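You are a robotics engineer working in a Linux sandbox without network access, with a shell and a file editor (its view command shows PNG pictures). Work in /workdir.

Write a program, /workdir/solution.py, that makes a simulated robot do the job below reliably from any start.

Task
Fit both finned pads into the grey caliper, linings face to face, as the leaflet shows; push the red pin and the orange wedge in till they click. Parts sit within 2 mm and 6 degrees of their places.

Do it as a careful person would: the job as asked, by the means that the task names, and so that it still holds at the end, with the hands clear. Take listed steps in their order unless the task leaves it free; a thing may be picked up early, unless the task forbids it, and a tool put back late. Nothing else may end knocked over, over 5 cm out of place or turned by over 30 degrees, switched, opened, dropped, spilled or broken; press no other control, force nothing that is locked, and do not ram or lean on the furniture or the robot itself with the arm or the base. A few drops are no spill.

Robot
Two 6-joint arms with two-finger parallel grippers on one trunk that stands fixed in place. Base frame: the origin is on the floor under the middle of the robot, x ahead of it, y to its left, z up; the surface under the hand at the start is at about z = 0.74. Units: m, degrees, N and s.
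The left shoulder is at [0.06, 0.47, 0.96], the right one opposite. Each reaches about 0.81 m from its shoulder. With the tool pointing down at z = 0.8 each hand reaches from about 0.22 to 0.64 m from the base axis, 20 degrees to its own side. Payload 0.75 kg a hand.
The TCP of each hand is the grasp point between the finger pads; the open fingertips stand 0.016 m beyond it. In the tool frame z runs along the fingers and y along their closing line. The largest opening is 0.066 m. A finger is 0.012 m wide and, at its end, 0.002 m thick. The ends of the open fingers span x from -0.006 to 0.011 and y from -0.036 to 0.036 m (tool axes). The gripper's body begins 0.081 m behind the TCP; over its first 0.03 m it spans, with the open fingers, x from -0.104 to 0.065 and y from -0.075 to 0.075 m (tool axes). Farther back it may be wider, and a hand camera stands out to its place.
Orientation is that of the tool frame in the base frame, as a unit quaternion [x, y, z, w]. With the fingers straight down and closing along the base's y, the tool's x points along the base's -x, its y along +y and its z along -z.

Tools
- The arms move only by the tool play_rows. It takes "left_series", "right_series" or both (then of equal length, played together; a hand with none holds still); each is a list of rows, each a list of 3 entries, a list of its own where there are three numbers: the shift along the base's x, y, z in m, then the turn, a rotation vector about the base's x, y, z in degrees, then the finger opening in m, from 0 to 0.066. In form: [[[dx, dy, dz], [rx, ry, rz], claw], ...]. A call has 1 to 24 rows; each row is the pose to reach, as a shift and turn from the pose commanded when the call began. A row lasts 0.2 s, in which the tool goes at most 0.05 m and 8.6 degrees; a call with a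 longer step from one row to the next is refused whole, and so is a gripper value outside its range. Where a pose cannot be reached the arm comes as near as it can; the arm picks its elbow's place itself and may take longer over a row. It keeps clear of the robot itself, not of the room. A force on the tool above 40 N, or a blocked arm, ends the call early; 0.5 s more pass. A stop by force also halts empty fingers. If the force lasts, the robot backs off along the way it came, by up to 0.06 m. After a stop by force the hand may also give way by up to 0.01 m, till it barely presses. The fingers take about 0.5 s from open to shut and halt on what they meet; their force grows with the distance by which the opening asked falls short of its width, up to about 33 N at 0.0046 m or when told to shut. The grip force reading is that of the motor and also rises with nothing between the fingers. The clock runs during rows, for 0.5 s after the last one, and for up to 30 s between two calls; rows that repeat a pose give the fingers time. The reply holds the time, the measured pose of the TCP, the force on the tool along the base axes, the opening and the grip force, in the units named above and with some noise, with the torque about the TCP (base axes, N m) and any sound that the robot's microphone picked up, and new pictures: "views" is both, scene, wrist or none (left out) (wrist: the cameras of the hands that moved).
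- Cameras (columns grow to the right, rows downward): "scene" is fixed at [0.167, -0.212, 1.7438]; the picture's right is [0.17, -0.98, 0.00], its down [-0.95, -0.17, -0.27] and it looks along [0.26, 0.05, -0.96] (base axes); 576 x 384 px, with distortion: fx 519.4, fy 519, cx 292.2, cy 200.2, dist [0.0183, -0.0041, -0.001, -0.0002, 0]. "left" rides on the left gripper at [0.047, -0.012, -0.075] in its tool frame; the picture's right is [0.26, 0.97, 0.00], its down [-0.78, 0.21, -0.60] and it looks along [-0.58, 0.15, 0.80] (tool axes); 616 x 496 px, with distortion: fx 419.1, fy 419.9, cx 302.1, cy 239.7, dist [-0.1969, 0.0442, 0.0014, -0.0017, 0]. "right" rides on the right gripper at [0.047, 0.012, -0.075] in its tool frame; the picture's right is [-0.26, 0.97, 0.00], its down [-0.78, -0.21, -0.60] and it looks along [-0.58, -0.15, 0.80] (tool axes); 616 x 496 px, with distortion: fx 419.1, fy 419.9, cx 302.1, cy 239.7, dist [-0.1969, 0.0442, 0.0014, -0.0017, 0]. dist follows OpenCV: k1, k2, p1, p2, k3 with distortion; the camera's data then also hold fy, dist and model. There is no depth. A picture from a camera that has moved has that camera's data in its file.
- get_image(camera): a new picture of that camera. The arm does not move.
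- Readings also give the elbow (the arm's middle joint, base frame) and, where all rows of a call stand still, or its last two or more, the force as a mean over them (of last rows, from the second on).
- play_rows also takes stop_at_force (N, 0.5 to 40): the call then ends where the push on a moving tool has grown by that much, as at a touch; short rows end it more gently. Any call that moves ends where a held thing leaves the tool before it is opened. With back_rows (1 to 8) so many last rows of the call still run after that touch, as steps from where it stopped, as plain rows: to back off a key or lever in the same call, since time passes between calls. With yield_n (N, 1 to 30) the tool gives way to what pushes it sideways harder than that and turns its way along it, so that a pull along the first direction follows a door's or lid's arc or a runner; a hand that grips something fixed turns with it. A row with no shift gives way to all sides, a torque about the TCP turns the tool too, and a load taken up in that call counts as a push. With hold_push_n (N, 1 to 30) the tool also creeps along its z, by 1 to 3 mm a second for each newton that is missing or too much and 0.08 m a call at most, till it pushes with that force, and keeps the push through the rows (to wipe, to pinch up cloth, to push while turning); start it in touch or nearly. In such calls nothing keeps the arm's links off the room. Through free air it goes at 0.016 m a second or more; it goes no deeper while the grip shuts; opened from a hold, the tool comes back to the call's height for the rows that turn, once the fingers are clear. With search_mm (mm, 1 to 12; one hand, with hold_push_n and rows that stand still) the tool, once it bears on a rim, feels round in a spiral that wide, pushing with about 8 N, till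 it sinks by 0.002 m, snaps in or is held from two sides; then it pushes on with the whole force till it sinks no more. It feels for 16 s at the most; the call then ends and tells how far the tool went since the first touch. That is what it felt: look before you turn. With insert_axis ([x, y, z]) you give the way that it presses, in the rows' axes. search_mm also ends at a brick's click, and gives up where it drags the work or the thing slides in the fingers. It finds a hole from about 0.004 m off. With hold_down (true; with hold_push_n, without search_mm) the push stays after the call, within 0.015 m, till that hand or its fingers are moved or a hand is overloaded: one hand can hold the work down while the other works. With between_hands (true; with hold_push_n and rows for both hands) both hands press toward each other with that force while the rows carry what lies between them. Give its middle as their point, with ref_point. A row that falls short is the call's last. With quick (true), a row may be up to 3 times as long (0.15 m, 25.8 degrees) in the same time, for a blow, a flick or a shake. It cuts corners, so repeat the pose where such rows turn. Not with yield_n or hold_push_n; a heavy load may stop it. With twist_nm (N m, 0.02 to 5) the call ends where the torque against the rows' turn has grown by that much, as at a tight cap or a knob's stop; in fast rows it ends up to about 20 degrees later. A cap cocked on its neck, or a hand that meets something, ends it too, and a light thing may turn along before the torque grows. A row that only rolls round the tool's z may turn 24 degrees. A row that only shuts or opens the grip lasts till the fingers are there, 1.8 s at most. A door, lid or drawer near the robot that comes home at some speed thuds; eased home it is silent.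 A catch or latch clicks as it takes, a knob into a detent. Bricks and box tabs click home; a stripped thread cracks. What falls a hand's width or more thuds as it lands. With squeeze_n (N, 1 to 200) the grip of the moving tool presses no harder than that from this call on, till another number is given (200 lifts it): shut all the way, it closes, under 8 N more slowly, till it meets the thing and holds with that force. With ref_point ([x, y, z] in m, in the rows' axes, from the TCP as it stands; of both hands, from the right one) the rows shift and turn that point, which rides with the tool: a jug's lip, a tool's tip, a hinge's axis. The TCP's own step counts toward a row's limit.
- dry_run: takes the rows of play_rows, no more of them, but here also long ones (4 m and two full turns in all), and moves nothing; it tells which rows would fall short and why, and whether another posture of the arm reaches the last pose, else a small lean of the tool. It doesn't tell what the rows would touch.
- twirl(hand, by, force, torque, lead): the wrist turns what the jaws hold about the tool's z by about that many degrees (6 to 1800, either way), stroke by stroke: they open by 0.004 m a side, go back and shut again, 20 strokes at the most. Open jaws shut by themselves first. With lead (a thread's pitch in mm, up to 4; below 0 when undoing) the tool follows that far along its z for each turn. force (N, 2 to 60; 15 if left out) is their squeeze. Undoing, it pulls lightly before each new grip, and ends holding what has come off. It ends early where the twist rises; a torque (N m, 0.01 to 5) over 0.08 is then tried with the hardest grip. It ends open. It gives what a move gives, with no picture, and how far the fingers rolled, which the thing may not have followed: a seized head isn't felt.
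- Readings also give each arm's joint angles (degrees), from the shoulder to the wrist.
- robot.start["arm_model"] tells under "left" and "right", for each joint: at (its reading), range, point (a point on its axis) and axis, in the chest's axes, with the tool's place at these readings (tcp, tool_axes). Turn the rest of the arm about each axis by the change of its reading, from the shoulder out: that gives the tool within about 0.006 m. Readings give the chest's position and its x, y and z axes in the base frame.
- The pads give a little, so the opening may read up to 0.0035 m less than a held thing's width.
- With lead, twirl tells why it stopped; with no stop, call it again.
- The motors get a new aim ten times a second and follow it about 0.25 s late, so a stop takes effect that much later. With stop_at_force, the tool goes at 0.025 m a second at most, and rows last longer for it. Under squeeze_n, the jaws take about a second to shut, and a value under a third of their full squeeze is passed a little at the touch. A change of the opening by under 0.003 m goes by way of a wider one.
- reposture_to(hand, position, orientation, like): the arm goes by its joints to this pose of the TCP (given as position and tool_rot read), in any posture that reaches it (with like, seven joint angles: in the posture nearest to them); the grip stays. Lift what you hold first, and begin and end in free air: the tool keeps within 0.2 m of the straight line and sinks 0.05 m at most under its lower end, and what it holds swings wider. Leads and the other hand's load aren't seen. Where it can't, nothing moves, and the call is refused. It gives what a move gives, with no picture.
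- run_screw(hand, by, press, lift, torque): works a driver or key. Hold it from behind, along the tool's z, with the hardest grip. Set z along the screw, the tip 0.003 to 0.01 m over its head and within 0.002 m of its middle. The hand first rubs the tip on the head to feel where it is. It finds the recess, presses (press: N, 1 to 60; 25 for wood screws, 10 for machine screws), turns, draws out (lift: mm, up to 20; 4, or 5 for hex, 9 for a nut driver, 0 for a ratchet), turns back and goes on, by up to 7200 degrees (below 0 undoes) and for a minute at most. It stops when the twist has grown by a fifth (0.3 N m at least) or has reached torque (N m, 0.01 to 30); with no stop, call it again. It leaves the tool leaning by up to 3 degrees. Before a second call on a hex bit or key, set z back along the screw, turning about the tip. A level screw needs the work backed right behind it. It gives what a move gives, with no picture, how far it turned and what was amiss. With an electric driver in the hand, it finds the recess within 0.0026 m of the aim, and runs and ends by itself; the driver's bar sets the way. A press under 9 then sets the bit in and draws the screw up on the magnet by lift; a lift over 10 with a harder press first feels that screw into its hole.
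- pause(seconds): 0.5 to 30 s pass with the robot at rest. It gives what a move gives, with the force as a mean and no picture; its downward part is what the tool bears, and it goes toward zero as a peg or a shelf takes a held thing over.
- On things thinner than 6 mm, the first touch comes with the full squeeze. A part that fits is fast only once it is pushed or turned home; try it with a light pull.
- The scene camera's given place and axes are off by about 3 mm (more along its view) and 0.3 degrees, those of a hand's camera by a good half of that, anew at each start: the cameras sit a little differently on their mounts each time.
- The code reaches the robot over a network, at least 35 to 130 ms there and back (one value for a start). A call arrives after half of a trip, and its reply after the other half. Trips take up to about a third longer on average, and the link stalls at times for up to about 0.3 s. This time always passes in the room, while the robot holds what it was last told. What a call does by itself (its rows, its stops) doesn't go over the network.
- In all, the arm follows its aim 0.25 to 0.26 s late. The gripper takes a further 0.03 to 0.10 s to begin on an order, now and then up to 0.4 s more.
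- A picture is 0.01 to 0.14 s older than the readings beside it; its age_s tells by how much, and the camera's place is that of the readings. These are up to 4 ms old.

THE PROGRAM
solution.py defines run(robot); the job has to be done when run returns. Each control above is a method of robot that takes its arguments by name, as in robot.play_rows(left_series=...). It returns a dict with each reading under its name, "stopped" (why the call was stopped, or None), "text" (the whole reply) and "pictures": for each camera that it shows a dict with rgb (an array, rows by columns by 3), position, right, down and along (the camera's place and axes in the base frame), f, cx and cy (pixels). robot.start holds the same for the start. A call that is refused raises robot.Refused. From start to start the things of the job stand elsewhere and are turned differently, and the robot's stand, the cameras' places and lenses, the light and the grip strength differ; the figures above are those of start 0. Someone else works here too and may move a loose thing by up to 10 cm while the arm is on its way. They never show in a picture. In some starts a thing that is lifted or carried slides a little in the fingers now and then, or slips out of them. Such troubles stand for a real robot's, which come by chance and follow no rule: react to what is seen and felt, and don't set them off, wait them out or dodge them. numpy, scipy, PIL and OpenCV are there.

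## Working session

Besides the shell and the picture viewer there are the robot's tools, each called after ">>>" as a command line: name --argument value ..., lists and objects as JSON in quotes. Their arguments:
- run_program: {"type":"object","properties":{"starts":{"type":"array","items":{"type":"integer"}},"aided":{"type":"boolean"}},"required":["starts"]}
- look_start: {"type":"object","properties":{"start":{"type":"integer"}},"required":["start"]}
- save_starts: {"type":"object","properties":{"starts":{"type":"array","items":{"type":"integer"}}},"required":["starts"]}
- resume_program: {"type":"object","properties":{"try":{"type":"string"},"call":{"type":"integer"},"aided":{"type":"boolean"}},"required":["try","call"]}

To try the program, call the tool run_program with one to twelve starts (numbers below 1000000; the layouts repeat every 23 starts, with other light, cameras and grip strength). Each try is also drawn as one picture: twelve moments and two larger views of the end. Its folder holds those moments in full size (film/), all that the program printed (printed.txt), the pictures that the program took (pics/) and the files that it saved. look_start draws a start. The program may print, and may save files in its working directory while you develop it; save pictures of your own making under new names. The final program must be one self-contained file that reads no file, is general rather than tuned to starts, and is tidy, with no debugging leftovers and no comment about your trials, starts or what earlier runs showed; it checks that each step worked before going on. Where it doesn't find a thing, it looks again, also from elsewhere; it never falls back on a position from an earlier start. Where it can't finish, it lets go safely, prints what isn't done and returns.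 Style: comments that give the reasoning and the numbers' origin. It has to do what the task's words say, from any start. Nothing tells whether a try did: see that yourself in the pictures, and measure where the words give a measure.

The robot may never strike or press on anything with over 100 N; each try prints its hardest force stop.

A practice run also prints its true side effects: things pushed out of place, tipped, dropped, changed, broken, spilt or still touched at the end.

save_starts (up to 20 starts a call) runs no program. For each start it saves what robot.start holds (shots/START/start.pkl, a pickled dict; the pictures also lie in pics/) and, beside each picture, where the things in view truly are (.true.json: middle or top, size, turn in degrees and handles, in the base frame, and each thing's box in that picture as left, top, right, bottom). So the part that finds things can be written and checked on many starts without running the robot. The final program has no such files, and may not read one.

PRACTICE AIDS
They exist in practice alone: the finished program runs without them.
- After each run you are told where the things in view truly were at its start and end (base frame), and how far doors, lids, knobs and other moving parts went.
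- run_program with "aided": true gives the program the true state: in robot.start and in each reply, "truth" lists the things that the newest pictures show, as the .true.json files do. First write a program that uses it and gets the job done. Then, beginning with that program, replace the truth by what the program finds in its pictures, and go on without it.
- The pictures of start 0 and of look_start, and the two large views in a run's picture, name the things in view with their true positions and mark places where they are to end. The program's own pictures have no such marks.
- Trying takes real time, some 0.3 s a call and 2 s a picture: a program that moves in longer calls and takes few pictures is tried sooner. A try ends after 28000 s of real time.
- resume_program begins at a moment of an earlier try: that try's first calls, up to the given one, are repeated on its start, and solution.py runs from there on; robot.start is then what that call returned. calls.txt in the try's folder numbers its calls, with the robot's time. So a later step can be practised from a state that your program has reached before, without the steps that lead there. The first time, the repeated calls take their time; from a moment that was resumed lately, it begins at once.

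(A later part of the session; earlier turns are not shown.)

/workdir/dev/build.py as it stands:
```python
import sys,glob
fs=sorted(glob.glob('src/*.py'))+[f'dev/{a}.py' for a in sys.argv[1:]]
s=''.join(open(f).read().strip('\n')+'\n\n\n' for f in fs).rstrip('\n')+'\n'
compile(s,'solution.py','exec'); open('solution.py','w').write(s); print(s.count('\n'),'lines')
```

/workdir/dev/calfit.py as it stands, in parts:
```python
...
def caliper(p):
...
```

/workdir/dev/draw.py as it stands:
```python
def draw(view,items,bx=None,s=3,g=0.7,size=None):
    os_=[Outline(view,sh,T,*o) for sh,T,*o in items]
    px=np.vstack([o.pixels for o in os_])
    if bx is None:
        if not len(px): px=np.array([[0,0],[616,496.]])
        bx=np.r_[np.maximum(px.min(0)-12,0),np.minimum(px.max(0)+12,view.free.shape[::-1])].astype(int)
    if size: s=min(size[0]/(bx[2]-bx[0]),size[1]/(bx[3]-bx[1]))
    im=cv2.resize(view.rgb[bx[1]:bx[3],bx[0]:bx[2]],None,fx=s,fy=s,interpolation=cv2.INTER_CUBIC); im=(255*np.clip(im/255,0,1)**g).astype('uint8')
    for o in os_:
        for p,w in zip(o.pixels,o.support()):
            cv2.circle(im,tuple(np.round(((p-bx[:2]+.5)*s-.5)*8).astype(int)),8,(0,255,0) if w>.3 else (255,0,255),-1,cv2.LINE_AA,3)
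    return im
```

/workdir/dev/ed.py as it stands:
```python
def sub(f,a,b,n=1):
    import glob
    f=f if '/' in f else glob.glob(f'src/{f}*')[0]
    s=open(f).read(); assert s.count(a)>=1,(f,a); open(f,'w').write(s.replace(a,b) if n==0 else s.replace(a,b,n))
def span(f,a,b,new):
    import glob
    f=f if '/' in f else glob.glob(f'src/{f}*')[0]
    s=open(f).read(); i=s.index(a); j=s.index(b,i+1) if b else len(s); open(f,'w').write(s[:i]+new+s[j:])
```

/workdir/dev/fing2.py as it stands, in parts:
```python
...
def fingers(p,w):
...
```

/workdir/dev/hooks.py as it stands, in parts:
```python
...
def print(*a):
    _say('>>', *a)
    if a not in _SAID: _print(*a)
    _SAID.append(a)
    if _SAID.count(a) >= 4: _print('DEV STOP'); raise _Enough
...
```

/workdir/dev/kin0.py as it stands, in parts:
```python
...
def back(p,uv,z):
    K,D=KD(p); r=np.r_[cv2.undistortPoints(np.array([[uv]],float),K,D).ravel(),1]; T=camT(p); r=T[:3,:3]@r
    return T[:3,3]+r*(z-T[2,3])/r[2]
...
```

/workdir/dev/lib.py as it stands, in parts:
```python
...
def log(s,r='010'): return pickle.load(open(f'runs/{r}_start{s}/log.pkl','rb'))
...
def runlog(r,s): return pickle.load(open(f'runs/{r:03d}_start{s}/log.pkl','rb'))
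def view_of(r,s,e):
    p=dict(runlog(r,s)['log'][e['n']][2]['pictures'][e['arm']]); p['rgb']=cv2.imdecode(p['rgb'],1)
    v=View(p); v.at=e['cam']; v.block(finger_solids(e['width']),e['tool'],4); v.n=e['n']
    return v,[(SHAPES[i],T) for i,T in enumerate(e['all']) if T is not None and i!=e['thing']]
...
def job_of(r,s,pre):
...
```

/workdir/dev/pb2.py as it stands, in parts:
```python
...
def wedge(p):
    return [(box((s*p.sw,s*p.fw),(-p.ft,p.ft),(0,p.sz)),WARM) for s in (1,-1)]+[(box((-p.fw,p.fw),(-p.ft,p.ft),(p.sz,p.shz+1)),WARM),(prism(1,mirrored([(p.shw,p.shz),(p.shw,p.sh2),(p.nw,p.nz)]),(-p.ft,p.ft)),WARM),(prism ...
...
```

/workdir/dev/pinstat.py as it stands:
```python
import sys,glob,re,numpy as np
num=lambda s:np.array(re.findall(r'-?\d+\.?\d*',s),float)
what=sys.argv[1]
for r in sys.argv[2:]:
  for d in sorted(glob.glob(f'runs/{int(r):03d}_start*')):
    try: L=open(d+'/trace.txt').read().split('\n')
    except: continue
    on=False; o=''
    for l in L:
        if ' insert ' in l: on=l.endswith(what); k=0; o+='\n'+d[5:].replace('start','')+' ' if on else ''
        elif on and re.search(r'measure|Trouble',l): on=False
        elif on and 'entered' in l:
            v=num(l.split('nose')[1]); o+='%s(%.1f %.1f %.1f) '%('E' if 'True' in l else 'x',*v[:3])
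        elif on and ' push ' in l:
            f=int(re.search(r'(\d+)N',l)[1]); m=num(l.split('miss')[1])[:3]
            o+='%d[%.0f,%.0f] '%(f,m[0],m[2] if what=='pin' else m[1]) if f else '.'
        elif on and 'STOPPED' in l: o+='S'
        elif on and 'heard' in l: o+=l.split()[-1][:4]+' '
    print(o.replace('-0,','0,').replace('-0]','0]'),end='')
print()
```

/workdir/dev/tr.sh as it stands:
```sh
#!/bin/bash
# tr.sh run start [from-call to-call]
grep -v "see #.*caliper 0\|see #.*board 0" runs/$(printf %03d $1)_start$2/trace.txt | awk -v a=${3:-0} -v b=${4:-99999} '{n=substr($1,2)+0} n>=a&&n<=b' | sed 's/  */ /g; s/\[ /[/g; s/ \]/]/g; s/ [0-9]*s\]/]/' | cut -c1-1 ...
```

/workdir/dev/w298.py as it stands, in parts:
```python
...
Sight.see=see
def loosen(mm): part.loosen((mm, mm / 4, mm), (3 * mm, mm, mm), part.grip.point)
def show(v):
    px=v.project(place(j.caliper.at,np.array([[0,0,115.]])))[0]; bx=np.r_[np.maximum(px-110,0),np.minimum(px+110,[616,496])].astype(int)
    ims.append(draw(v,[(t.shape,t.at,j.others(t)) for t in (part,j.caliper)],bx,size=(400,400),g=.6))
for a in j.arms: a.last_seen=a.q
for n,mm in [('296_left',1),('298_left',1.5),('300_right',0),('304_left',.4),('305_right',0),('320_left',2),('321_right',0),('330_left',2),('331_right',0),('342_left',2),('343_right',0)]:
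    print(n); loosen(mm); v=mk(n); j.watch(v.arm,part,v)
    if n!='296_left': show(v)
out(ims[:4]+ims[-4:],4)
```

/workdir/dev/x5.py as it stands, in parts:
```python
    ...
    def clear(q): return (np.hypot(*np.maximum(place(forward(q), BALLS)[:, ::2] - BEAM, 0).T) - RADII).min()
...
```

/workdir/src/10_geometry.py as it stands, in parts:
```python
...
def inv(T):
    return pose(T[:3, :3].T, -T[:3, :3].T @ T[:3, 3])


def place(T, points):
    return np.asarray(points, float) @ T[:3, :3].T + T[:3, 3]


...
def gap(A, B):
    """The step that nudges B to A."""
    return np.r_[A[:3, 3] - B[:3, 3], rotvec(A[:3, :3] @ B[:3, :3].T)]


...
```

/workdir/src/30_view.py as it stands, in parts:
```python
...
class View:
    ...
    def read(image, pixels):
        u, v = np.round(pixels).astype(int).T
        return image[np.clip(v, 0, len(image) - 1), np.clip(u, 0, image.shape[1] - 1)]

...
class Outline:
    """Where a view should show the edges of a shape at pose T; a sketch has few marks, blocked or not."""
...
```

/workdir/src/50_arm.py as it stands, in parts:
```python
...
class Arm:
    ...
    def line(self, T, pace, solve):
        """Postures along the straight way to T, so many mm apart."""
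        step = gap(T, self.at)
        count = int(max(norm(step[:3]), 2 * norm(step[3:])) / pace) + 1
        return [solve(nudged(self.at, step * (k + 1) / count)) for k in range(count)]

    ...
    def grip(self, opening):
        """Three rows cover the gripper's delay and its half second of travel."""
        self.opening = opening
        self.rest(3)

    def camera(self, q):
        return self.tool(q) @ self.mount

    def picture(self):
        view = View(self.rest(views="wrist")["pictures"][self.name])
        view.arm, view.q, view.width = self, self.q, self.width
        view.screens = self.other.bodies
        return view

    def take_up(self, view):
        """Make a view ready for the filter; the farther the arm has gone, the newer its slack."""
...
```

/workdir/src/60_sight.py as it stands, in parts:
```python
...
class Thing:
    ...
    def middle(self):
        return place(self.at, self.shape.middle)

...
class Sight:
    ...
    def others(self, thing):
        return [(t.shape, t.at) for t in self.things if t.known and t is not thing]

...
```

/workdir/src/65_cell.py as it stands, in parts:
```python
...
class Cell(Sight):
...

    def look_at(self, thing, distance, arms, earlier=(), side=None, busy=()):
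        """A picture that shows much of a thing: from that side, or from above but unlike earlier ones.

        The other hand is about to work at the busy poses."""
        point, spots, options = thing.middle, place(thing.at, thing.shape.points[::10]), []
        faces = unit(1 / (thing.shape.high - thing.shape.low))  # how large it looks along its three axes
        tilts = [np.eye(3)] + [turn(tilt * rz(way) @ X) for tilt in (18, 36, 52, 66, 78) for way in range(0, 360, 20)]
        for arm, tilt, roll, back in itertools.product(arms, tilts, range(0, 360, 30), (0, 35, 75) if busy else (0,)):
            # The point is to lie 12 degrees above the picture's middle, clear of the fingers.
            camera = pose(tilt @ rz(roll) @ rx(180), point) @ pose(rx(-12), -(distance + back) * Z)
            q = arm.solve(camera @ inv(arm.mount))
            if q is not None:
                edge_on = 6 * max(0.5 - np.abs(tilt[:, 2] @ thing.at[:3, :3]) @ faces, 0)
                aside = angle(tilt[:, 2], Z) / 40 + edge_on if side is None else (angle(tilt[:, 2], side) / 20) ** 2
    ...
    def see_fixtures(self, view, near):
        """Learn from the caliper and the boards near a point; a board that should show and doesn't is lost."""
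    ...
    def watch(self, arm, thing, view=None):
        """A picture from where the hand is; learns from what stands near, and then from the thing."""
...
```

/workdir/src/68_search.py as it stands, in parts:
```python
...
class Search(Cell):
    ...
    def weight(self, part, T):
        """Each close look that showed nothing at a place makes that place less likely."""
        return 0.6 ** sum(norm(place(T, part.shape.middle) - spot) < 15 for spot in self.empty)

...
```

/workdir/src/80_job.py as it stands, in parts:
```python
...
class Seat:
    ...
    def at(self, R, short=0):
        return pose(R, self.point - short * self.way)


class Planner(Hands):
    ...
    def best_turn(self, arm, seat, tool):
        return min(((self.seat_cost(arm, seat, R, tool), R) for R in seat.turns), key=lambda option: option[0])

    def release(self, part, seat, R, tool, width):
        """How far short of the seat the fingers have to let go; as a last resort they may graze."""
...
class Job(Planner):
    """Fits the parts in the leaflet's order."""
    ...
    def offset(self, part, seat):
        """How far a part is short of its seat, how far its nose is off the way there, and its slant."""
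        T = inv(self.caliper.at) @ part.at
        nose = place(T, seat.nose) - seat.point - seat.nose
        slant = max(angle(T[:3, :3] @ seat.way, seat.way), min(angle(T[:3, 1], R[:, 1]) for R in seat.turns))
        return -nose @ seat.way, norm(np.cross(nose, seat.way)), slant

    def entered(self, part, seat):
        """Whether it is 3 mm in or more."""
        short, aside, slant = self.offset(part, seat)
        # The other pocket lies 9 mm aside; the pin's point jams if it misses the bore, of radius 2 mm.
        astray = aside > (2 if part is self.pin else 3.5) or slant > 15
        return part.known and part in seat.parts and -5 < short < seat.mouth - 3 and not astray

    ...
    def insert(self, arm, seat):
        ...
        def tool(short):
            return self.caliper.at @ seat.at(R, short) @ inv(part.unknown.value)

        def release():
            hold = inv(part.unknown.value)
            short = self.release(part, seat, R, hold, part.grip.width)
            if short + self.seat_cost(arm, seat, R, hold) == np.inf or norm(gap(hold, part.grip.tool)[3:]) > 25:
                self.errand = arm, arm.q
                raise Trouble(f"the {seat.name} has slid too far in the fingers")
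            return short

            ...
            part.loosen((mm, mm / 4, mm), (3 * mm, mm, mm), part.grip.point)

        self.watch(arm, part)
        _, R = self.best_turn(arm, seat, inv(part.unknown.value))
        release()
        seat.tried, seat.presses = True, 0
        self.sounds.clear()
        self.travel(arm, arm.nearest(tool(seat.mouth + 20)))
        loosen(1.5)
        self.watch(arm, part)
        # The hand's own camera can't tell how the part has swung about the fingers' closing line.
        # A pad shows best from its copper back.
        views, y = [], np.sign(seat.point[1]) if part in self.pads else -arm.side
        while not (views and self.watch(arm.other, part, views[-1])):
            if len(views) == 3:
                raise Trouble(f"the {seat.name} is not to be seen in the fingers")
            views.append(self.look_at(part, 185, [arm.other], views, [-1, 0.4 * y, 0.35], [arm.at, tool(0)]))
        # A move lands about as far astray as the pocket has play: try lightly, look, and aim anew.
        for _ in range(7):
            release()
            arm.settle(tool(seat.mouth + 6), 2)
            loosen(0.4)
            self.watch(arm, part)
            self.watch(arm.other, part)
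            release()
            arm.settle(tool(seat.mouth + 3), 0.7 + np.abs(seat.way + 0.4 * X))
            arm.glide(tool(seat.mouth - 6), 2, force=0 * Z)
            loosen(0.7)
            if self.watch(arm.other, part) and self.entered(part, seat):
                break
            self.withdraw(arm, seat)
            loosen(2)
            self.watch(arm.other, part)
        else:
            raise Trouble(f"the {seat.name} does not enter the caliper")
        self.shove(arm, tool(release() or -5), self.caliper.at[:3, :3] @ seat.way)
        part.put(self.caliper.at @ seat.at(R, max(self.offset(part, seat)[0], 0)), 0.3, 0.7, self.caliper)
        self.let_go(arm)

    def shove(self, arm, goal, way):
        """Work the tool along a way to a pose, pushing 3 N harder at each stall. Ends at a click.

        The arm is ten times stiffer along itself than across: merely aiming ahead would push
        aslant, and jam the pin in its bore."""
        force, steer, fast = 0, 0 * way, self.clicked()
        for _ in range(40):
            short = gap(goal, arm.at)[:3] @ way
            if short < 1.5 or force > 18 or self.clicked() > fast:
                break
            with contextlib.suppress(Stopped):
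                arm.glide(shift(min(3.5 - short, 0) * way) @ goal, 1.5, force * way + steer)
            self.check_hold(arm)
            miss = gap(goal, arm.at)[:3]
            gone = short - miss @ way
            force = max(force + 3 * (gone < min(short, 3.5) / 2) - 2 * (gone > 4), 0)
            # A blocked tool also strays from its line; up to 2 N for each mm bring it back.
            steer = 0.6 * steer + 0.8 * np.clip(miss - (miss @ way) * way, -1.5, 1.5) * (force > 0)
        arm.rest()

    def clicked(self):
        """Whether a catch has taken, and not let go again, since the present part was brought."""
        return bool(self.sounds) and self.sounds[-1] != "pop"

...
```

```bash
cd /workdir && cat > /tmp/e.py <<'E'
exec(open('dev/ed.py').read())
sub('65','''    def look_at(self, thing, distance, arms, earlier=(), side=None, busy=()):
        """A picture that shows much of a thing: from that side, or from above but unlike earlier ones.

        The other hand is about to work at the busy poses."""
        point, spots, options = thing.middle, place(thing.at, thing.shape.points[::10]), []
''','''    def look_at(self, thing, distance, arms, earlier=(), side=None, busy=(), below=0):
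        """A picture that shows much of a thing: from that side, or from above but unlike earlier ones.

        The other hand is about to work at the busy poses. The camera aims so far below the thing's middle."""
        point, spots, options = thing.middle - below * Z, place(thing.at, thing.shape.points[::10]), []
''')
sub('80','''            part.loosen((mm, mm / 4, mm), (3 * mm, mm, mm), part.grip.point)

''','''            part.loosen((mm, mm / 4, mm), (3 * mm, mm, mm), part.grip.point)

        def glance():
            """The hand's own camera sees the wedge nearly end-on, with too few edges to go by."""
            if part is self.wedge:
                self.see_fixtures(arm.take_up(arm.picture()), part.middle)
            else:
                self.watch(arm, part)

        def goes_in():
            """Push it to where the fingers let go. If it stops short, it has to be 12 mm in to stay by itself."""
            short = release()
            self.shove(arm, tool(short or -5), self.caliper.at[:3, :3] @ seat.way)
            return self.offset(part, seat)[0] < max(short + 3, seat.mouth - 12)

''')
sub('80','''        loosen(1.5)
        self.watch(arm, part)
        # The hand's own camera can't tell how the part has swung about the fingers' closing line.
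        # A pad shows best from its copper back.
        views, y = [], np.sign(seat.point[1]) if part in self.pads else -arm.side
''','''        loosen(1.5)
        glance()
        # The hand's own camera can't tell how the part has swung about the fingers' closing line.
        # A pad shows best from its copper back; the tall wedge must not crowd the caliper out of the picture.
        views, y = [], np.sign(seat.point[1]) if part in self.pads else -arm.side
        side, below = [-1, 0.4 * y, 0.35], 35 * (part is self.wedge)
''')
sub('80','''views, [-1, 0.4 * y, 0.35], [arm.at, tool(0)]))''','''views, side, [arm.at, tool(0)], below))''')
sub('80','''            loosen(0.4)
            self.watch(arm, part)
''','''            loosen(0.4)
            glance()
''')
sub('80','''            if self.watch(arm.other, part) and self.entered(part, seat):
                break''','''            if self.watch(arm.other, part) and self.entered(part, seat) and goes_in():
                break''')
sub('80','''        self.shove(arm, tool(release() or -5), self.caliper.at[:3, :3] @ seat.way)
''','')
sub('80','''        force, steer, fast = 0, 0 * way, self.clicked()
        for _ in range(40):
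            short = gap(goal, arm.at)[:3] @ way
            if short < 1.5 or force > 18 or self.clicked() > fast:
''','''        force, steer, fast, begin = 0, 0 * way, self.clicked(), arm.at
        for _ in range(40):
            short = gap(goal, arm.at)[:3] @ way
            # What doesn't budge at all stands on a rim, and a hard push would only flick it out of the fingers.
            limit = 18 if gap(arm.at, begin)[:3] @ way > 2 else 6
            if short < 1.5 or force > limit or self.clicked() > fast:
''')
E
python3 /tmp/e.py && diff -r keep/src044 src | grep -c '^[<>]'
cat > dev/obs2.py <<'E'
from lib import *
import re, multiprocessing as mp
def one(d):
    r,s=map(int,re.findall(r'\d+',d)); tr=open(d+'/trace.txt').read().split('\n')
    a=[int(l[1:].split()[0]) for l in tr if ' insert ' in l and l.endswith('wedge')]
    if not a: return
    L=runlog(r,s); ids=[i for i,e in enumerate(L['sees']) if e['n']>a[-1] and e['thing']==7]
    if len(ids)<3 or L['sees'][ids[2]]['held']: return
    j=job_of(r,s,L['sees'][ids[1]]['pre']); arm=j.wedge.holder; st=j.seats[3]; e=L['sees'][ids[2]]
    _,R=j.best_turn(arm,st,inv(j.wedge.unknown.value)); T0=j.caliper.at@st.at(R)@inv(j.wedge.unknown.value)
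    j.look=lambda a,q:(a,q); o=d[5:]
    for below in (0,35):
        a2,q=j.look_at(j.wedge,185,[arm.other],[],[-1,-.4*arm.side,.35],[arm.at,T0],below)
        v,_=view_of(r,s,dict(e,cam=a2.camera(q),tool=a2.tool(q))); v.screens=arm.bodies
        sh=[(lambda u:u.weight.sum()/u.hidden)(Outline(v,t.shape,t.at,j.others(t))) for t in (j.caliper,j.wedge)]
        o+='  | %s cal %.2f wedge %.2f'%((v.at[:3,3]-j.wedge.middle).round(),*sh)
    print(o,flush=True)
ds=[d for r in (29,30,36,39,43,47) for d in sorted(glob.glob(f'runs/{r:03d}_start*')) if os.path.exists(d+'/log.pkl')]
with mp.Pool(3,maxtasksperchild=2) as p: p.map(one,ds,1)
E
timeout 500 python3 dev/obs2.py
```

```text
37
029_start108  | [-146.   85.   75.] cal 0.57 wedge 10.38  | [-146.   85.   40.] cal 1.18 wedge 10.39
029_start103  | [-157.  -90.   38.] cal 0.10 wedge 9.00  | [-157.  -90.    3.] cal 0.63 wedge 8.77
029_start105  | [-157.  -90.   38.] cal 0.12 wedge 7.06  | [-174. -100.   54.] cal 1.22 wedge 7.06
029_start113  | [-157.  -90.   38.] cal 0.17 wedge 7.37  | [-157.  -90.    3.] cal 1.80 wedge 4.09
029_start109  | [-146.   85.   75.] cal 0.21 wedge 10.00  | [-146.   85.   40.] cal 0.81 wedge 9.94
029_start111  | [-146.   85.   75.] cal 0.20 wedge 17.90  | [-146.   85.   40.] cal 1.21 wedge 17.92
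030_start125  | [-146.   85.   75.] cal 0.58 wedge 11.09  | [-146.   85.   40.] cal 1.02 wedge 10.63
030_start131  | [-146.   85.   75.] cal 0.55 wedge 11.19  | [-146.   85.   40.] cal 1.15 wedge 11.39
030_start137  | [-146.  -85.   75.] cal 0.56 wedge 8.70  | [-146.  -85.   40.] cal 1.14 wedge 8.39
030_start160  | [-146.  -85.   75.] cal 0.50 wedge 10.04  | [-146.  -85.   40.] cal 1.01 wedge 9.85
036_start197  | [-157.  -90.   38.] cal 0.10 wedge 8.11  | [-157.  -90.    3.] cal 0.86 wedge 8.34
036_start188  | [-146.   85.   75.] cal 0.21 wedge 10.63  | [-146.   85.   40.] cal 1.04 wedge 10.22
036_start190  | [-146.   85.   75.] cal 0.23 wedge 14.00  | [-146.   85.   40.] cal 0.96 wedge 14.22
036_start206  | [-146.  -85.   75.] cal 0.53 wedge 9.52  | [-146.  -85.   40.] cal 1.09 wedge 9.08
039_start222  | [-146.   85.   75.] cal 0.22 wedge 9.74  | [-146.   85.   40.] cal 1.14 wedge 9.38
039_start224  | [-146.   85.   75.] cal 0.21 wedge 9.33  | [-146.   85.   40.] cal 1.25 wedge 9.12
043_start236  | [-146.   85.   75.] cal 0.25 wedge 30.18  | [-146.   85.   40.] cal 1.01 wedge 30.54
043_start240  | [-146.   85.   75.] cal 0.52 wedge 10.33  | [-146.   85.   40.] cal 0.77 wedge 9.89
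043_start243  | [-157.  -90.   38.] cal 0.06 wedge 7.26  | [-157.  -90.    3.] cal 0.73 wedge 7.38
043_start246  | [-146.   85.   75.] cal 0.54 wedge 10.82  | [-146.   85.   40.] cal 1.14 wedge 10.62
043_start247  | [-146.   85.   75.] cal 0.22 wedge 9.71  | [-146.   85.   40.] cal 1.40 wedge 9.31
043_start252  | [-146.  -85.   75.] cal 0.53 wedge 8.87  | [-146.  -85.   40.] cal 1.07 wedge 8.27
043_start259  | [-146.   85.   75.] cal 0.22 wedge 24.55  | [-146.   85.   40.] cal 0.91 wedge 24.45
043_start263  | [-146.   85.   75.] cal 0.55 wedge 12.84  | [-146.   85.   40.] cal 0.92 wedge 12.45
047_start296  | [-146.   85.   75.] cal 0.23 wedge 8.74  | [-146.   85.   40.] cal 1.15 wedge 8.62
047_start298  | [-146.  -85.   75.] cal 0.54 wedge 10.30  | [-146.  -85.   40.] cal 1.11 wedge 9.87
```

```bash
cd /workdir && cat > dev/trim.py <<'E'
# test: each seat's first try lands on the rim and is taken as entered
_OFF = {'first pad': (0, -3, 0), 'second pad': (0, 3, 0), 'pin': (0, 0, -3), 'wedge': (-3, -5.5, 0)}
_RIM = []
_ins0, _ent0, _shove0 = Job.insert, Job.entered, Job.shove
def _ins1(self, arm, seat):
    if seat.name in _OFF and not _RIM:
        _RIM[:] = [seat, seat.point.copy()]; seat.point = seat.point + _OFF.pop(seat.name)
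    try: return _ins0(self, arm, seat)
    finally: _unrim()
def _unrim():
    if _RIM: _RIM[0].point = _RIM[1]; _RIM.clear()
def _ent1(self, part, seat):
    return _ent0(self, part, seat) or bool(_RIM)
def _shove1(self, *a):
    try: return _shove0(self, *a)
    finally: _unrim()
Job.insert, Job.entered, Job.shove = _ins1, _ent1, _shove1
E
python3 dev/build.py hooks trim
```

```text
2176 lines
```

>>> run_program --starts '[321,303,310,316]'

```text
start 321: the program ran to its end; ended at 736 s after 328 calls; force stops 0; side effects: none; picture: runs/049_start321/film.png
truly, at the start (base frame, m): finned pad middle [0.364, 0.289, 0.743], turned -8.0 degrees; finned pad middle [0.521, 0.193, 0.743], turned -46.0 degrees; pad pin middle [0.362, -0.026, 0.766], turned 12.0 degrees; transport wedge middle [0.432, -0.033, 0.779], turned -92.0 degrees; pin board middle [0.397, -0.031, 0.754], turned -92.0 degrees; chain box middle [0.375, -0.18, 0.754], turned -2.0 degrees; cleat box middle [0.36, -0.26, 0.753], turned 3.0 degrees; address label middle [0.54, -0.24, 0.815], turned -90.0 degrees; sealant bottle middle [0.335, -0.335, 0.777], turned -90.0 degrees; label feeder middle [0.566, -0.24, 0.777], turned -90.0 degrees; bar end stopper middle [0.4, 0.492, 0.768], turned -90.0 degrees; rim tape roll middle [0.42, -0.335, 0.753], turned -90.0 degrees; pad board middle [0.45, 0.265, 0.752], turned -90.0 degrees; lock collar middle [0.4, 0.553, 0.772], turned 2.0 degrees; brake leaflet middle [0.723, 0.108, 0.873], turned -89.0 degrees; right grip rest middle [0.4, 0.61, 0.756], turned -90.0 degrees
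truly, at the end (base frame, m): finned pad middle [0.5, 0.123, 0.834], turned -90.0 degrees; finned pad middle [0.5, 0.137, 0.834], turned 90.0 degrees; pad pin middle [0.5, 0.123, 0.837], turned 0.0 degrees; transport wedge middle [0.5, 0.13, 0.847], turned -91.0 degrees; sealant bottle middle [0.335, -0.335, 0.777], turned -90.0 degrees; cleat box middle [0.36, -0.26, 0.753], turned 3.0 degrees; rim tape roll middle [0.42, -0.335, 0.753], turned -90.0 degrees; bar end stopper middle [0.4, 0.492, 0.768], turned -90.0 degrees; shipping carton left bottom flap middle [0.378, -0.485, 0.748], turned to 0.0 degrees (shut 90.0, open 0.0); chain box middle [0.375, -0.18, 0.754], turned -2.0 degrees; pad board middle [0.45, 0.265, 0.752], turned -90.0 degrees; address label middle [0.54, -0.24, 0.815], turned -90.0 degrees; shipping carton front bottom flap middle [0.374, -0.515, 0.742], turned to 0.0 degrees (shut 90.0, open 0.0); lock collar middle [0.4, 0.553, 0.772], turned 2.0 degrees; shipping carton left wall middle [0.465, -0.485, 0.748], turned to 2.0 degrees (shut 90.0, open 0.0); shipping carton middle [0.465, -0.515, 0.742], turned -90.0 degrees
truly, parts that move: shipping carton left bottom flap turns from 90 (shut) to 0 (open) degrees: 0 at the start, 0 to 0 on the way, 0 at the end; shipping carton front bottom flap turns from 90 (shut) to 0 (open) degrees: 0 at the start, 0 to 0 on the way, 0 at the end; shipping carton left wall turns from 90 (shut) to 0 (open) degrees: 2 at the start, 2 to 2 on the way, 2 at the end; shipping carton left top flap turns from 90 (shut) to 0 (open) degrees: 0 at the start, 0 to 0 on the way, 0 at the end
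Both pads, the pin and the wedge are fitted.

start 303: the program ran to its end; ended at 883 s after 404 calls; force stops 0; side effects: none; picture: runs/049_start303/film.png
truly, at the start (base frame, m): finned pad middle [0.42, -0.005, 0.749], turned 92.0 degrees; finned pad middle [0.321, 0.258, 0.743], turned 164.0 degrees; pad pin middle [0.388, -0.111, 0.766], turned 24.0 degrees; transport wedge middle [0.458, -0.103, 0.779], turned -80.0 degrees; pad board middle [0.4, 0.165, 0.752], turned -90.0 degrees; bar end stopper middle [0.35, 0.392, 0.768], turned -90.0 degrees; pin board middle [0.424, -0.109, 0.754], turned -80.0 degrees; chain box middle [0.325, -0.28, 0.754], turned -2.0 degrees; address label middle [0.49, -0.34, 0.815], turned -90.0 degrees; lock collar middle [0.35, 0.453, 0.772], turned 2.0 degrees; cleat box middle [0.31, -0.36, 0.753], turned 3.0 degrees; brake leaflet middle [0.665, -0.011, 0.873], turned -89.0 degrees; label feeder middle [0.516, -0.34, 0.777], turned -90.0 degrees; sealant bottle middle [0.285, -0.435, 0.777], turned -90.0 degrees; right grip rest middle [0.35, 0.51, 0.756], turned -90.0 degrees; rim tape roll middle [0.37, -0.435, 0.753], turned -90.0 degrees
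truly, at the end (base frame, m): finned pad middle [0.45, 0.037, 0.834], turned 90.0 degrees; finned pad middle [0.45, 0.023, 0.834], turned -90.0 degrees; pad pin middle [0.45, 0.023, 0.837], turned -178.0 degrees; transport wedge middle [0.45, 0.03, 0.847], turned -90.0 degrees; bar end stopper middle [0.35, 0.392, 0.768], turned -90.0 degrees; sealant bottle middle [0.285, -0.435, 0.777], turned -90.0 degrees; cleat box middle [0.31, -0.36, 0.753], turned 3.0 degrees; address label middle [0.49, -0.34, 0.815], turned -90.0 degrees; chain box middle [0.325, -0.28, 0.754], turned -2.0 degrees; lock collar middle [0.35, 0.453, 0.772], turned 2.0 degrees; rim tape roll middle [0.37, -0.435, 0.753], turned -90.0 degrees; label feeder middle [0.516, -0.34, 0.777], turned -90.0 degrees; right grip rest middle [0.35, 0.51, 0.756], turned -90.0 degrees; flanged grip middle [0.35, 0.547, 0.772], turned -3.0 degrees; pad board middle [0.4, 0.165, 0.752], turned -90.0 degrees; shipping carton left bottom flap middle [0.328, -0.585, 0.748], turned to 0.0 degrees (shut 90.0, open 0.0)
truly, parts that move: shipping carton left bottom flap turns from 90 (shut) to 0 (open) degrees: 0 at the start, 0 to 0 on the way, 0 at the end; shipping carton left wall turns from 90 (shut) to 0 (open) degrees: 2 at the start, 2 to 2 on the way, 2 at the end; shipping carton front bottom flap turns from 90 (shut) to 0 (open) degrees: 0 at the start, 0 to 0 on the way, 0 at the end
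Trouble: there is no room for the fingers at the pad.
Both pads, the pin and the wedge are fitted.

start 310: the program ran to its end; ended at 620 s after 281 calls; force stops 0; side effects: none; picture: runs/049_start310/film.png
truly, at the start (base frame, m): finned pad middle [0.476, 0.31, 0.743], turned -99.0 degrees; finned pad middle [0.315, -0.007, 0.743], turned -90.0 degrees; pad pin middle [0.389, -0.032, 0.766], turned 15.0 degrees; transport wedge middle [0.459, -0.035, 0.779], turned -89.0 degrees; pin board middle [0.424, -0.035, 0.754], turned -89.0 degrees; chain box middle [0.375, -0.23, 0.754], turned -2.0 degrees; cleat box middle [0.36, -0.31, 0.753], turned 3.0 degrees; address label middle [0.54, -0.29, 0.815], turned -90.0 degrees; pad board middle [0.45, 0.215, 0.752], turned -90.0 degrees; label feeder middle [0.566, -0.29, 0.777], turned -90.0 degrees; sealant bottle middle [0.335, -0.385, 0.777], turned -90.0 degrees; bar end stopper middle [0.4, 0.442, 0.768], turned -90.0 degrees; rim tape roll middle [0.42, -0.385, 0.753], turned -90.0 degrees; lock collar middle [0.4, 0.503, 0.772], turned 2.0 degrees
truly, at the end (base frame, m): finned pad middle [0.5, 0.073, 0.834], turned -90.0 degrees; finned pad middle [0.5, 0.087, 0.834], turned 90.0 degrees; pad pin middle [0.5, 0.073, 0.837], turned 0.0 degrees; transport wedge middle [0.5, 0.08, 0.847], turned -91.0 degrees; sealant bottle middle [0.335, -0.385, 0.777], turned -90.0 degrees; cleat box middle [0.36, -0.31, 0.753], turned 3.0 degrees; bar end stopper middle [0.4, 0.442, 0.768], turned -90.0 degrees; chain box middle [0.375, -0.23, 0.754], turned -2.0 degrees; rim tape roll middle [0.42, -0.385, 0.753], turned -90.0 degrees; lock collar middle [0.4, 0.503, 0.772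], turned 2.0 degrees; address label middle [0.54, -0.29, 0.815], turned -90.0 degrees; pad board middle [0.45, 0.215, 0.752], turned -90.0 degrees; shipping carton left bottom flap middle [0.378, -0.535, 0.748], turned to 0.0 degrees (shut 90.0, open 0.0); right grip rest middle [0.4, 0.56, 0.756], turned -90.0 degrees; label feeder middle [0.566, -0.29, 0.777], turned -90.0 degrees; shipping carton front bottom flap middle [0.374, -0.565, 0.742], turned to 0.0 degrees (shut 90.0, open 0.0)
truly, parts that move: shipping carton left bottom flap turns from 90 (shut) to 0 (open) degrees: 0 at the start, 0 to 0 on the way, 0 at the end; shipping carton front bottom flap turns from 90 (shut) to 0 (open) degrees: 0 at the start, 0 to 0 on the way, 0 at the end; shipping carton left wall turns from 90 (shut) to 0 (open) degrees: 2 at the start, 2 to 2 on the way, 2 at the end; shipping carton left top flap turns from 90 (shut) to 0 (open) degrees: 0 at the start, 0 to 0 on the way, 0 at the end
Both pads, the pin and the wedge are fitted.

start 316: the program ran to its end; ended at 873 s after 386 calls; force stops 3, the hardest at 40 N; side effects: none; picture: runs/049_start316/film.png
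truly, at the start (base frame, m): finned pad middle [0.469, 0.155, 0.743], turned 149.0 degrees; finned pad middle [0.456, -0.157, 0.743], turned -68.0 degrees; pad pin middle [0.329, -0.028, 0.766], turned 12.0 degrees; transport wedge middle [0.399, -0.035, 0.779], turned -92.0 degrees; pin board middle [0.364, -0.033, 0.754], turned -92.0 degrees; chain box middle [0.325, -0.23, 0.754], turned -2.0 degrees; address label middle [0.49, -0.29, 0.815], turned -90.0 degrees; pad board middle [0.399, 0.215, 0.752], turned -90.0 degrees; cleat box middle [0.31, -0.31, 0.753], turned 3.0 degrees; label feeder middle [0.516, -0.29, 0.777], turned -90.0 degrees; sealant bottle middle [0.285, -0.385, 0.777], turned -90.0 degrees; rim tape roll middle [0.37, -0.385, 0.753], turned -90.0 degrees; brake leaflet middle [0.641, 0.212, 0.873], turned -78.0 degrees; bar end stopper middle [0.35, 0.442, 0.768], turned -90.0 degrees
truly, at the end (base frame, m): finned pad middle [0.45, 0.073, 0.834], turned -90.0 degrees; finned pad middle [0.45, 0.087, 0.834], turned 90.0 degrees; pad pin middle [0.45, 0.072, 0.837], turned 0.0 degrees; transport wedge middle [0.45, 0.08, 0.847], turned -89.0 degrees; sealant bottle middle [0.285, -0.385, 0.777], turned -90.0 degrees; cleat box middle [0.31, -0.31, 0.753], turned 3.0 degrees; rim tape roll middle [0.37, -0.385, 0.753], turned -90.0 degrees; address label middle [0.49, -0.29, 0.815], turned -90.0 degrees; chain box middle [0.325, -0.23, 0.754], turned -2.0 degrees; pad board middle [0.399, 0.215, 0.752], turned -90.0 degrees; label feeder middle [0.516, -0.29, 0.777], turned -90.0 degrees; shipping carton left bottom flap middle [0.328, -0.535, 0.748], turned to 0.0 degrees (shut 90.0, open 0.0); shipping carton left wall middle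 [0.415, -0.535, 0.748], turned to 2.0 degrees (shut 90.0, open 0.0); right grip rest middle [0.35, 0.56, 0.756], turned -90.0 degrees; shipping carton front bottom flap middle [0.324, -0.565, 0.742], turned to 0.0 degrees (shut 90.0, open 0.0); flanged grip middle [0.35, 0.597, 0.772], turned -3.0 degrees
truly, parts that move: shipping carton left bottom flap turns from 90 (shut) to 0 (open) degrees: 0 at the start, 0 to 0 on the way, 0 at the end; shipping carton left wall turns from 90 (shut) to 0 (open) degrees: 2 at the start, 2 to 2 on the way, 2 at the end; shipping carton front bottom flap turns from 90 (shut) to 0 (open) degrees: 0 at the start, 0 to 0 on the way, 0 at the end; shipping carton left top flap turns from 90 (shut) to 0 (open) degrees: 0 at the start, 0 to 0 on the way, 0 at the end
Trouble: the second pad has slid too far in the fingers.
Trouble: the right hand does not hold the pin.
Both pads, the pin and the wedge are fitted.
```

```bash
cd /workdir && python3 dev/build.py; for w in pad pin wedge; do echo $w; python3 dev/pinstat.py $w 49 | cut -c1-330; done; n=$(grep " insert .* pin" runs/049_start316/trace.txt | head -1 | awk '{print substr($1,2)}'); bash dev/tr.sh 49 316 $n $((n+42)); n=$(grep "slid too far" runs/049_start316/trace.txt | head -1 | awk '{print substr($1,2)}'); bash dev/tr.sh 49 316 $((n-22)) $((n+22))
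```

```text
2038 lines
pad

049_303 .x(2.3 -0.6 26.3) .3[0,-1] 6[1,-2] ...x(2.2 -6.0 37.7) .x(1.8 -0.3 25.4) ...3[0,-1] x(1.4 -1.8 38.6) .x(1.9 -0.1 25.2) .3[1,-2] x(3.7 -3.2 37.3) .x(1.3 -2.0 26.5) ...x(1.0 -2.0 37.1) .E(-0.1 0.3 19.1) ..E(0.0 0.0 10.8) 
049_303 .x(0.3 1.5 26.2) .3[1,1] 6[0,1] ..x(3.0 5.0 38.9) .E(-0.6 -0.3 20.7) ....E(0.5 0.2 0.2) E(0.0 0.0 5.6) 
049_310 .x(1.4 -1.3 26.1) .3[0,0] 6[0,-1] ..x(1.1 -5.6 37.9) .x(0.7 -0.2 23.3) ....x(0.6 -1.2 37.1) .E(-0.5 0.3 19.0) .....3[-1,0] E(0.0 -0.0 2.6) 
049_310 .x(0.9 1.7 26.2) .3[0,0] 6[0,0] ..x(0.9 4.6 36.4) .E(0.4 -0.1 17.4) .3[-1,-1] 3[0,0] 1[0,0] E(0.1 0.2 0.3) E(0.0 0.0 4.1) 
049_316 .x(1.6 -2.6 26.1) .3[1,-1] 6[1,-1] ..x(1.7 -6.1 36.9) .x(1.1 -0.1 23.4) ...x(1.2 -0.3 34.8) .x(0.3 -0.5 25.4) ...x(1.2 -0.9 37.1) .E(0.1 0.4 20.3) .....3[0,0] E(0.0 -0.0 4.1) 
049_316 
049_316 .E(-0.5 -0.1 20.1) ....3[0,0] E(0.5 0.2 0.4) E(0.0 0.0 5.9) 
049_321 .x(2.2 -1.6 26.3) .3[1,-1] 6[2,-1] .3[0,-1] x(1.9 -5.5 35.3) .x(1.8 0.1 24.5) ..3[2,-2] x(4.0 -1.9 37.3) .E(0.2 0.2 20.9) ..E(0.0 0.0 14.0) 
049_321 .x(1.5 -0.8 26.2) .3[2,-1] 6[2,-1] ....x(0.9 2.2 35.7) .x(0.7 0.0 23.1) ....3[2,-1] x(2.9 -1.4 39.9) .E(-0.3 -0.2 20.8) ...E(0.4 0.2 0.1) E(0.0 0.0 13.8) 
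pin

049_303 .x(2.4 -38.1 -2.5) .3[2,-2] 7[2,-1] ....3[4,0] x(5.9 -53.7 -4.4) .E(0.9 -34.2 -0.4) ....3[0,0] 3[1,0] 3[1,0] 6[0,0] 6[0,0] 6[1,0] 4[1,0] E(-0.0 -3.6 -0.0) 
049_310 .x(0.7 -34.2 2.4) ....3[2,1] 6[1,1] 9[1,1] 9[1,2] 9[1,2] 12[-1,2] 10[0,2] E(-0.0 -4.0 -0.0) 
049_316 .x(2.2 -40.7 -2.2) .3[0,-2] 6[2,-2] S9[1,-3] 12[3,1] S12[2,-2] S15[1,-2] thud S18[-27,9] 
049_316 .E(0.4 -34.6 -0.5) .....3[1,-1] 2[0,0] 4[1,0] 4[0,-1] 7[0,1] E(0.0 -4.7 -0.0) 
049_321 .x(0.9 -37.6 0.2) ....3[2,0] 6[2,0] 6[3,0] 7[1,1] 9[-1,2] 7[0,2] 5[1,2] E(0.0 -4.1 -0.0) 
wedge

049_303 .x(0.4 2.2 34.9) .3[0,2] 6[0,0] ...3[0,2] x(-2.7 -1.4 53.1) .E(-0.2 -0.1 28.6) ......snap .pop' E(-0.0 -0.0 0.6) 
049_310 .x(1.4 -1.0 34.9) .3[0,-1] 6[-1,-1] ..x(-3.1 -6.5 44.7) .E(-1.7 -2.5 29.3) ........snap .E(0.0 0.0 0.4) 
049_316 .x(0.0 1.8 35.0) .3[0,0] 6[0,1] ...x(-2.8 -2.4 44.5) .E(0.6 -0.7 28.6) ........snap 3[0,0] pop' E(0.0 0.0 1.2) 
049_321 .x(1.2 -0.3 34.8) .3[1,0] 6[0,0] ...x(-1.5 -5.9 46.6) .E(0.5 0.6 28.8) ........snap .E(0.0 -0.0 0.0) 
[190] insert right pin
[191] see #97 r pin 0.37 n30 [0.1 0.1 0.2 0.4 -0. -0.2]
[193] see #99 r pin 0.55 n32 [0. 0.3 -0.2 -0.6 0. -0.1]
[195] see #101 l pin 0.60 n125 [-0.1 -0.4 0.2 0.8 -0. -0.1]
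[197] see #103 r pin 0.51 n30 [0. 0. 0. -0.1 0. -0.]
[198] see #105 l pin 0.61 n126 [0. -0.2 -0.1 0.2 0. -0.2]
[203] push [0.5 9.2 0.] 0N miss [1.7 -6.1 -3.7] F [-19.0, -21.9, 2.7] w 6.3 q2 68
[204] see #107 l pin 0.59 n117 [0. -0.2 1.2 3. -0. -0.1]
[204] entered False nose [2.2 -40.7 -2.2] tail [2.1 -40.7 -4.2]
[205] push [-2.1 3.5 4.2] 0N miss [0.4 -1.9 -2.6] F [-16.4, -15.6, 1.5] w 6.3 q2 66
[206] push [-0.4 3.5 2.6] 3N miss [-0.3 -1.8 -2.5] F [-17.9, -23.9, 0.2] w 6.3 q2 65
[207] push [0.4 3.5 2.5] 6N miss [1.6 -3.1 -2.5] F [-17.0, -26.3, 2.8] w 6.6 q2 65
[209] STOPPED
[209] push [-1.6 3.5 2.5] 9N miss [1. -3.9 -3.1] F [-9.0, -8.4, -1.9] w 6.6 q2 65
[210] push [-1. 3.5 3.1] 12N miss [2.6 -1.5 0.6] F [-4.7, -25.1, -6.5] w 6.6 q2 64
[212] STOPPED
[212] push [-2.6 3.5 -0.6] 12N miss [1.5 -3.4 -1.5] F [-3.2, -4.2, -1.9] w 6.6 q2 64
[214] STOPPED
[214] push [-1.5 3.5 1.5] 15N miss [1.3 -3.2 -1.9] F [-8.9, -9.3, -3.0] w 6.6 q2 64
[215] !! ['heard: thud']
[216] STOPPED
[216] push [-1.3 3.5 1.9] 18N miss [-26.8 32.3 8.6] F [2.0, 2.3, -0.9] w 0.0 q2 63
[216] >> Trouble: the right hand does not hold the pin.
[218] measure pin pin
[224] survey
[107] push [-0.2 0.2 -2.3] 3N miss [-0.3 -0.2 -3.] F [-5.1, 4.4, 4.5] w 26.7 q2 97
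[112] entered True nose [0. -0. 4.1] tail [0. -0. 4.1]
[112] measure pad first pad
[117] see #59 r pad 0.44 n261 [0.3 -0.3 0.3 0.7 0. -0.2]
[117] see #60 r pad 0.36 n255 [0.2 0.1 -0. 0.2 -0.2 0.1]
[117] entered True nose [0.5 0.2 0.4] tail [0.4 -0.4 0.4]
[117] inspect pad
[121] see #61 r pad 0.55 n304 [0.1 0.1 -0.5 -0.5 -0.9 0.3]
[121] see #62 r pad 0.61 n300 [-0. -0.1 0.3 0.4 0.7 -0.2]
[121] plan second pad [454. -161. 742.] right w28 lean 84 skew -0 0s
[121] take pad right 
[123] see #63 r pad 0.53 n352 [-0.4 0.3 0.1 0.3 -0.4 -0.2]
[125] see #64 r pad 0.50 n326 [-0.1 0. 0.2 -0. 0. -0.]
[128] insert right second pad
[129] see #65 r pad 0.58 n264 [0.6 -0.2 0.2 0.2 -0.4 0.1]
[129] >> Trouble: the second pad has slid too far in the fingers.
[130] lay_down right
[131] see #66 r pad 0.62 n265 [0. -0. 0.1 -0. -0. 0.]
[134] push [-0.2 1.3 -5.8] 0N miss [1.3 0.4 1.5] F [-14.3, -15.0, 4.5] w 26.7 q2 46
[136] entered True nose [0.5 0.2 0.4] tail [0.4 -0.4 0.4]
[136] inspect pad
[140] see #68 r pad 0.55 n305 [-0.6 -0.4 -0.8 0.1 -0.8 0.1]
[140] see #69 r pad 0.55 n331 [0.3 0.1 1.1 -0. 0.6 -0.]
[140] plan second pad [485. -60. 743.] right w28 lean 84 skew -0 0s
[140] take pad right 
[142] see #70 r pad 0.51 n352 [0.2 0. -0. 0.5 -0.7 -0.1]
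[144] see #71 r pad 0.54 n318 [-0.1 -0.1 0.1 -0.1 0.3 0.]
[147] insert right second pad
[148] see #72 r pad 0.60 n266 [0.3 0.4 0.4 0.6 0.3 0.1]
```

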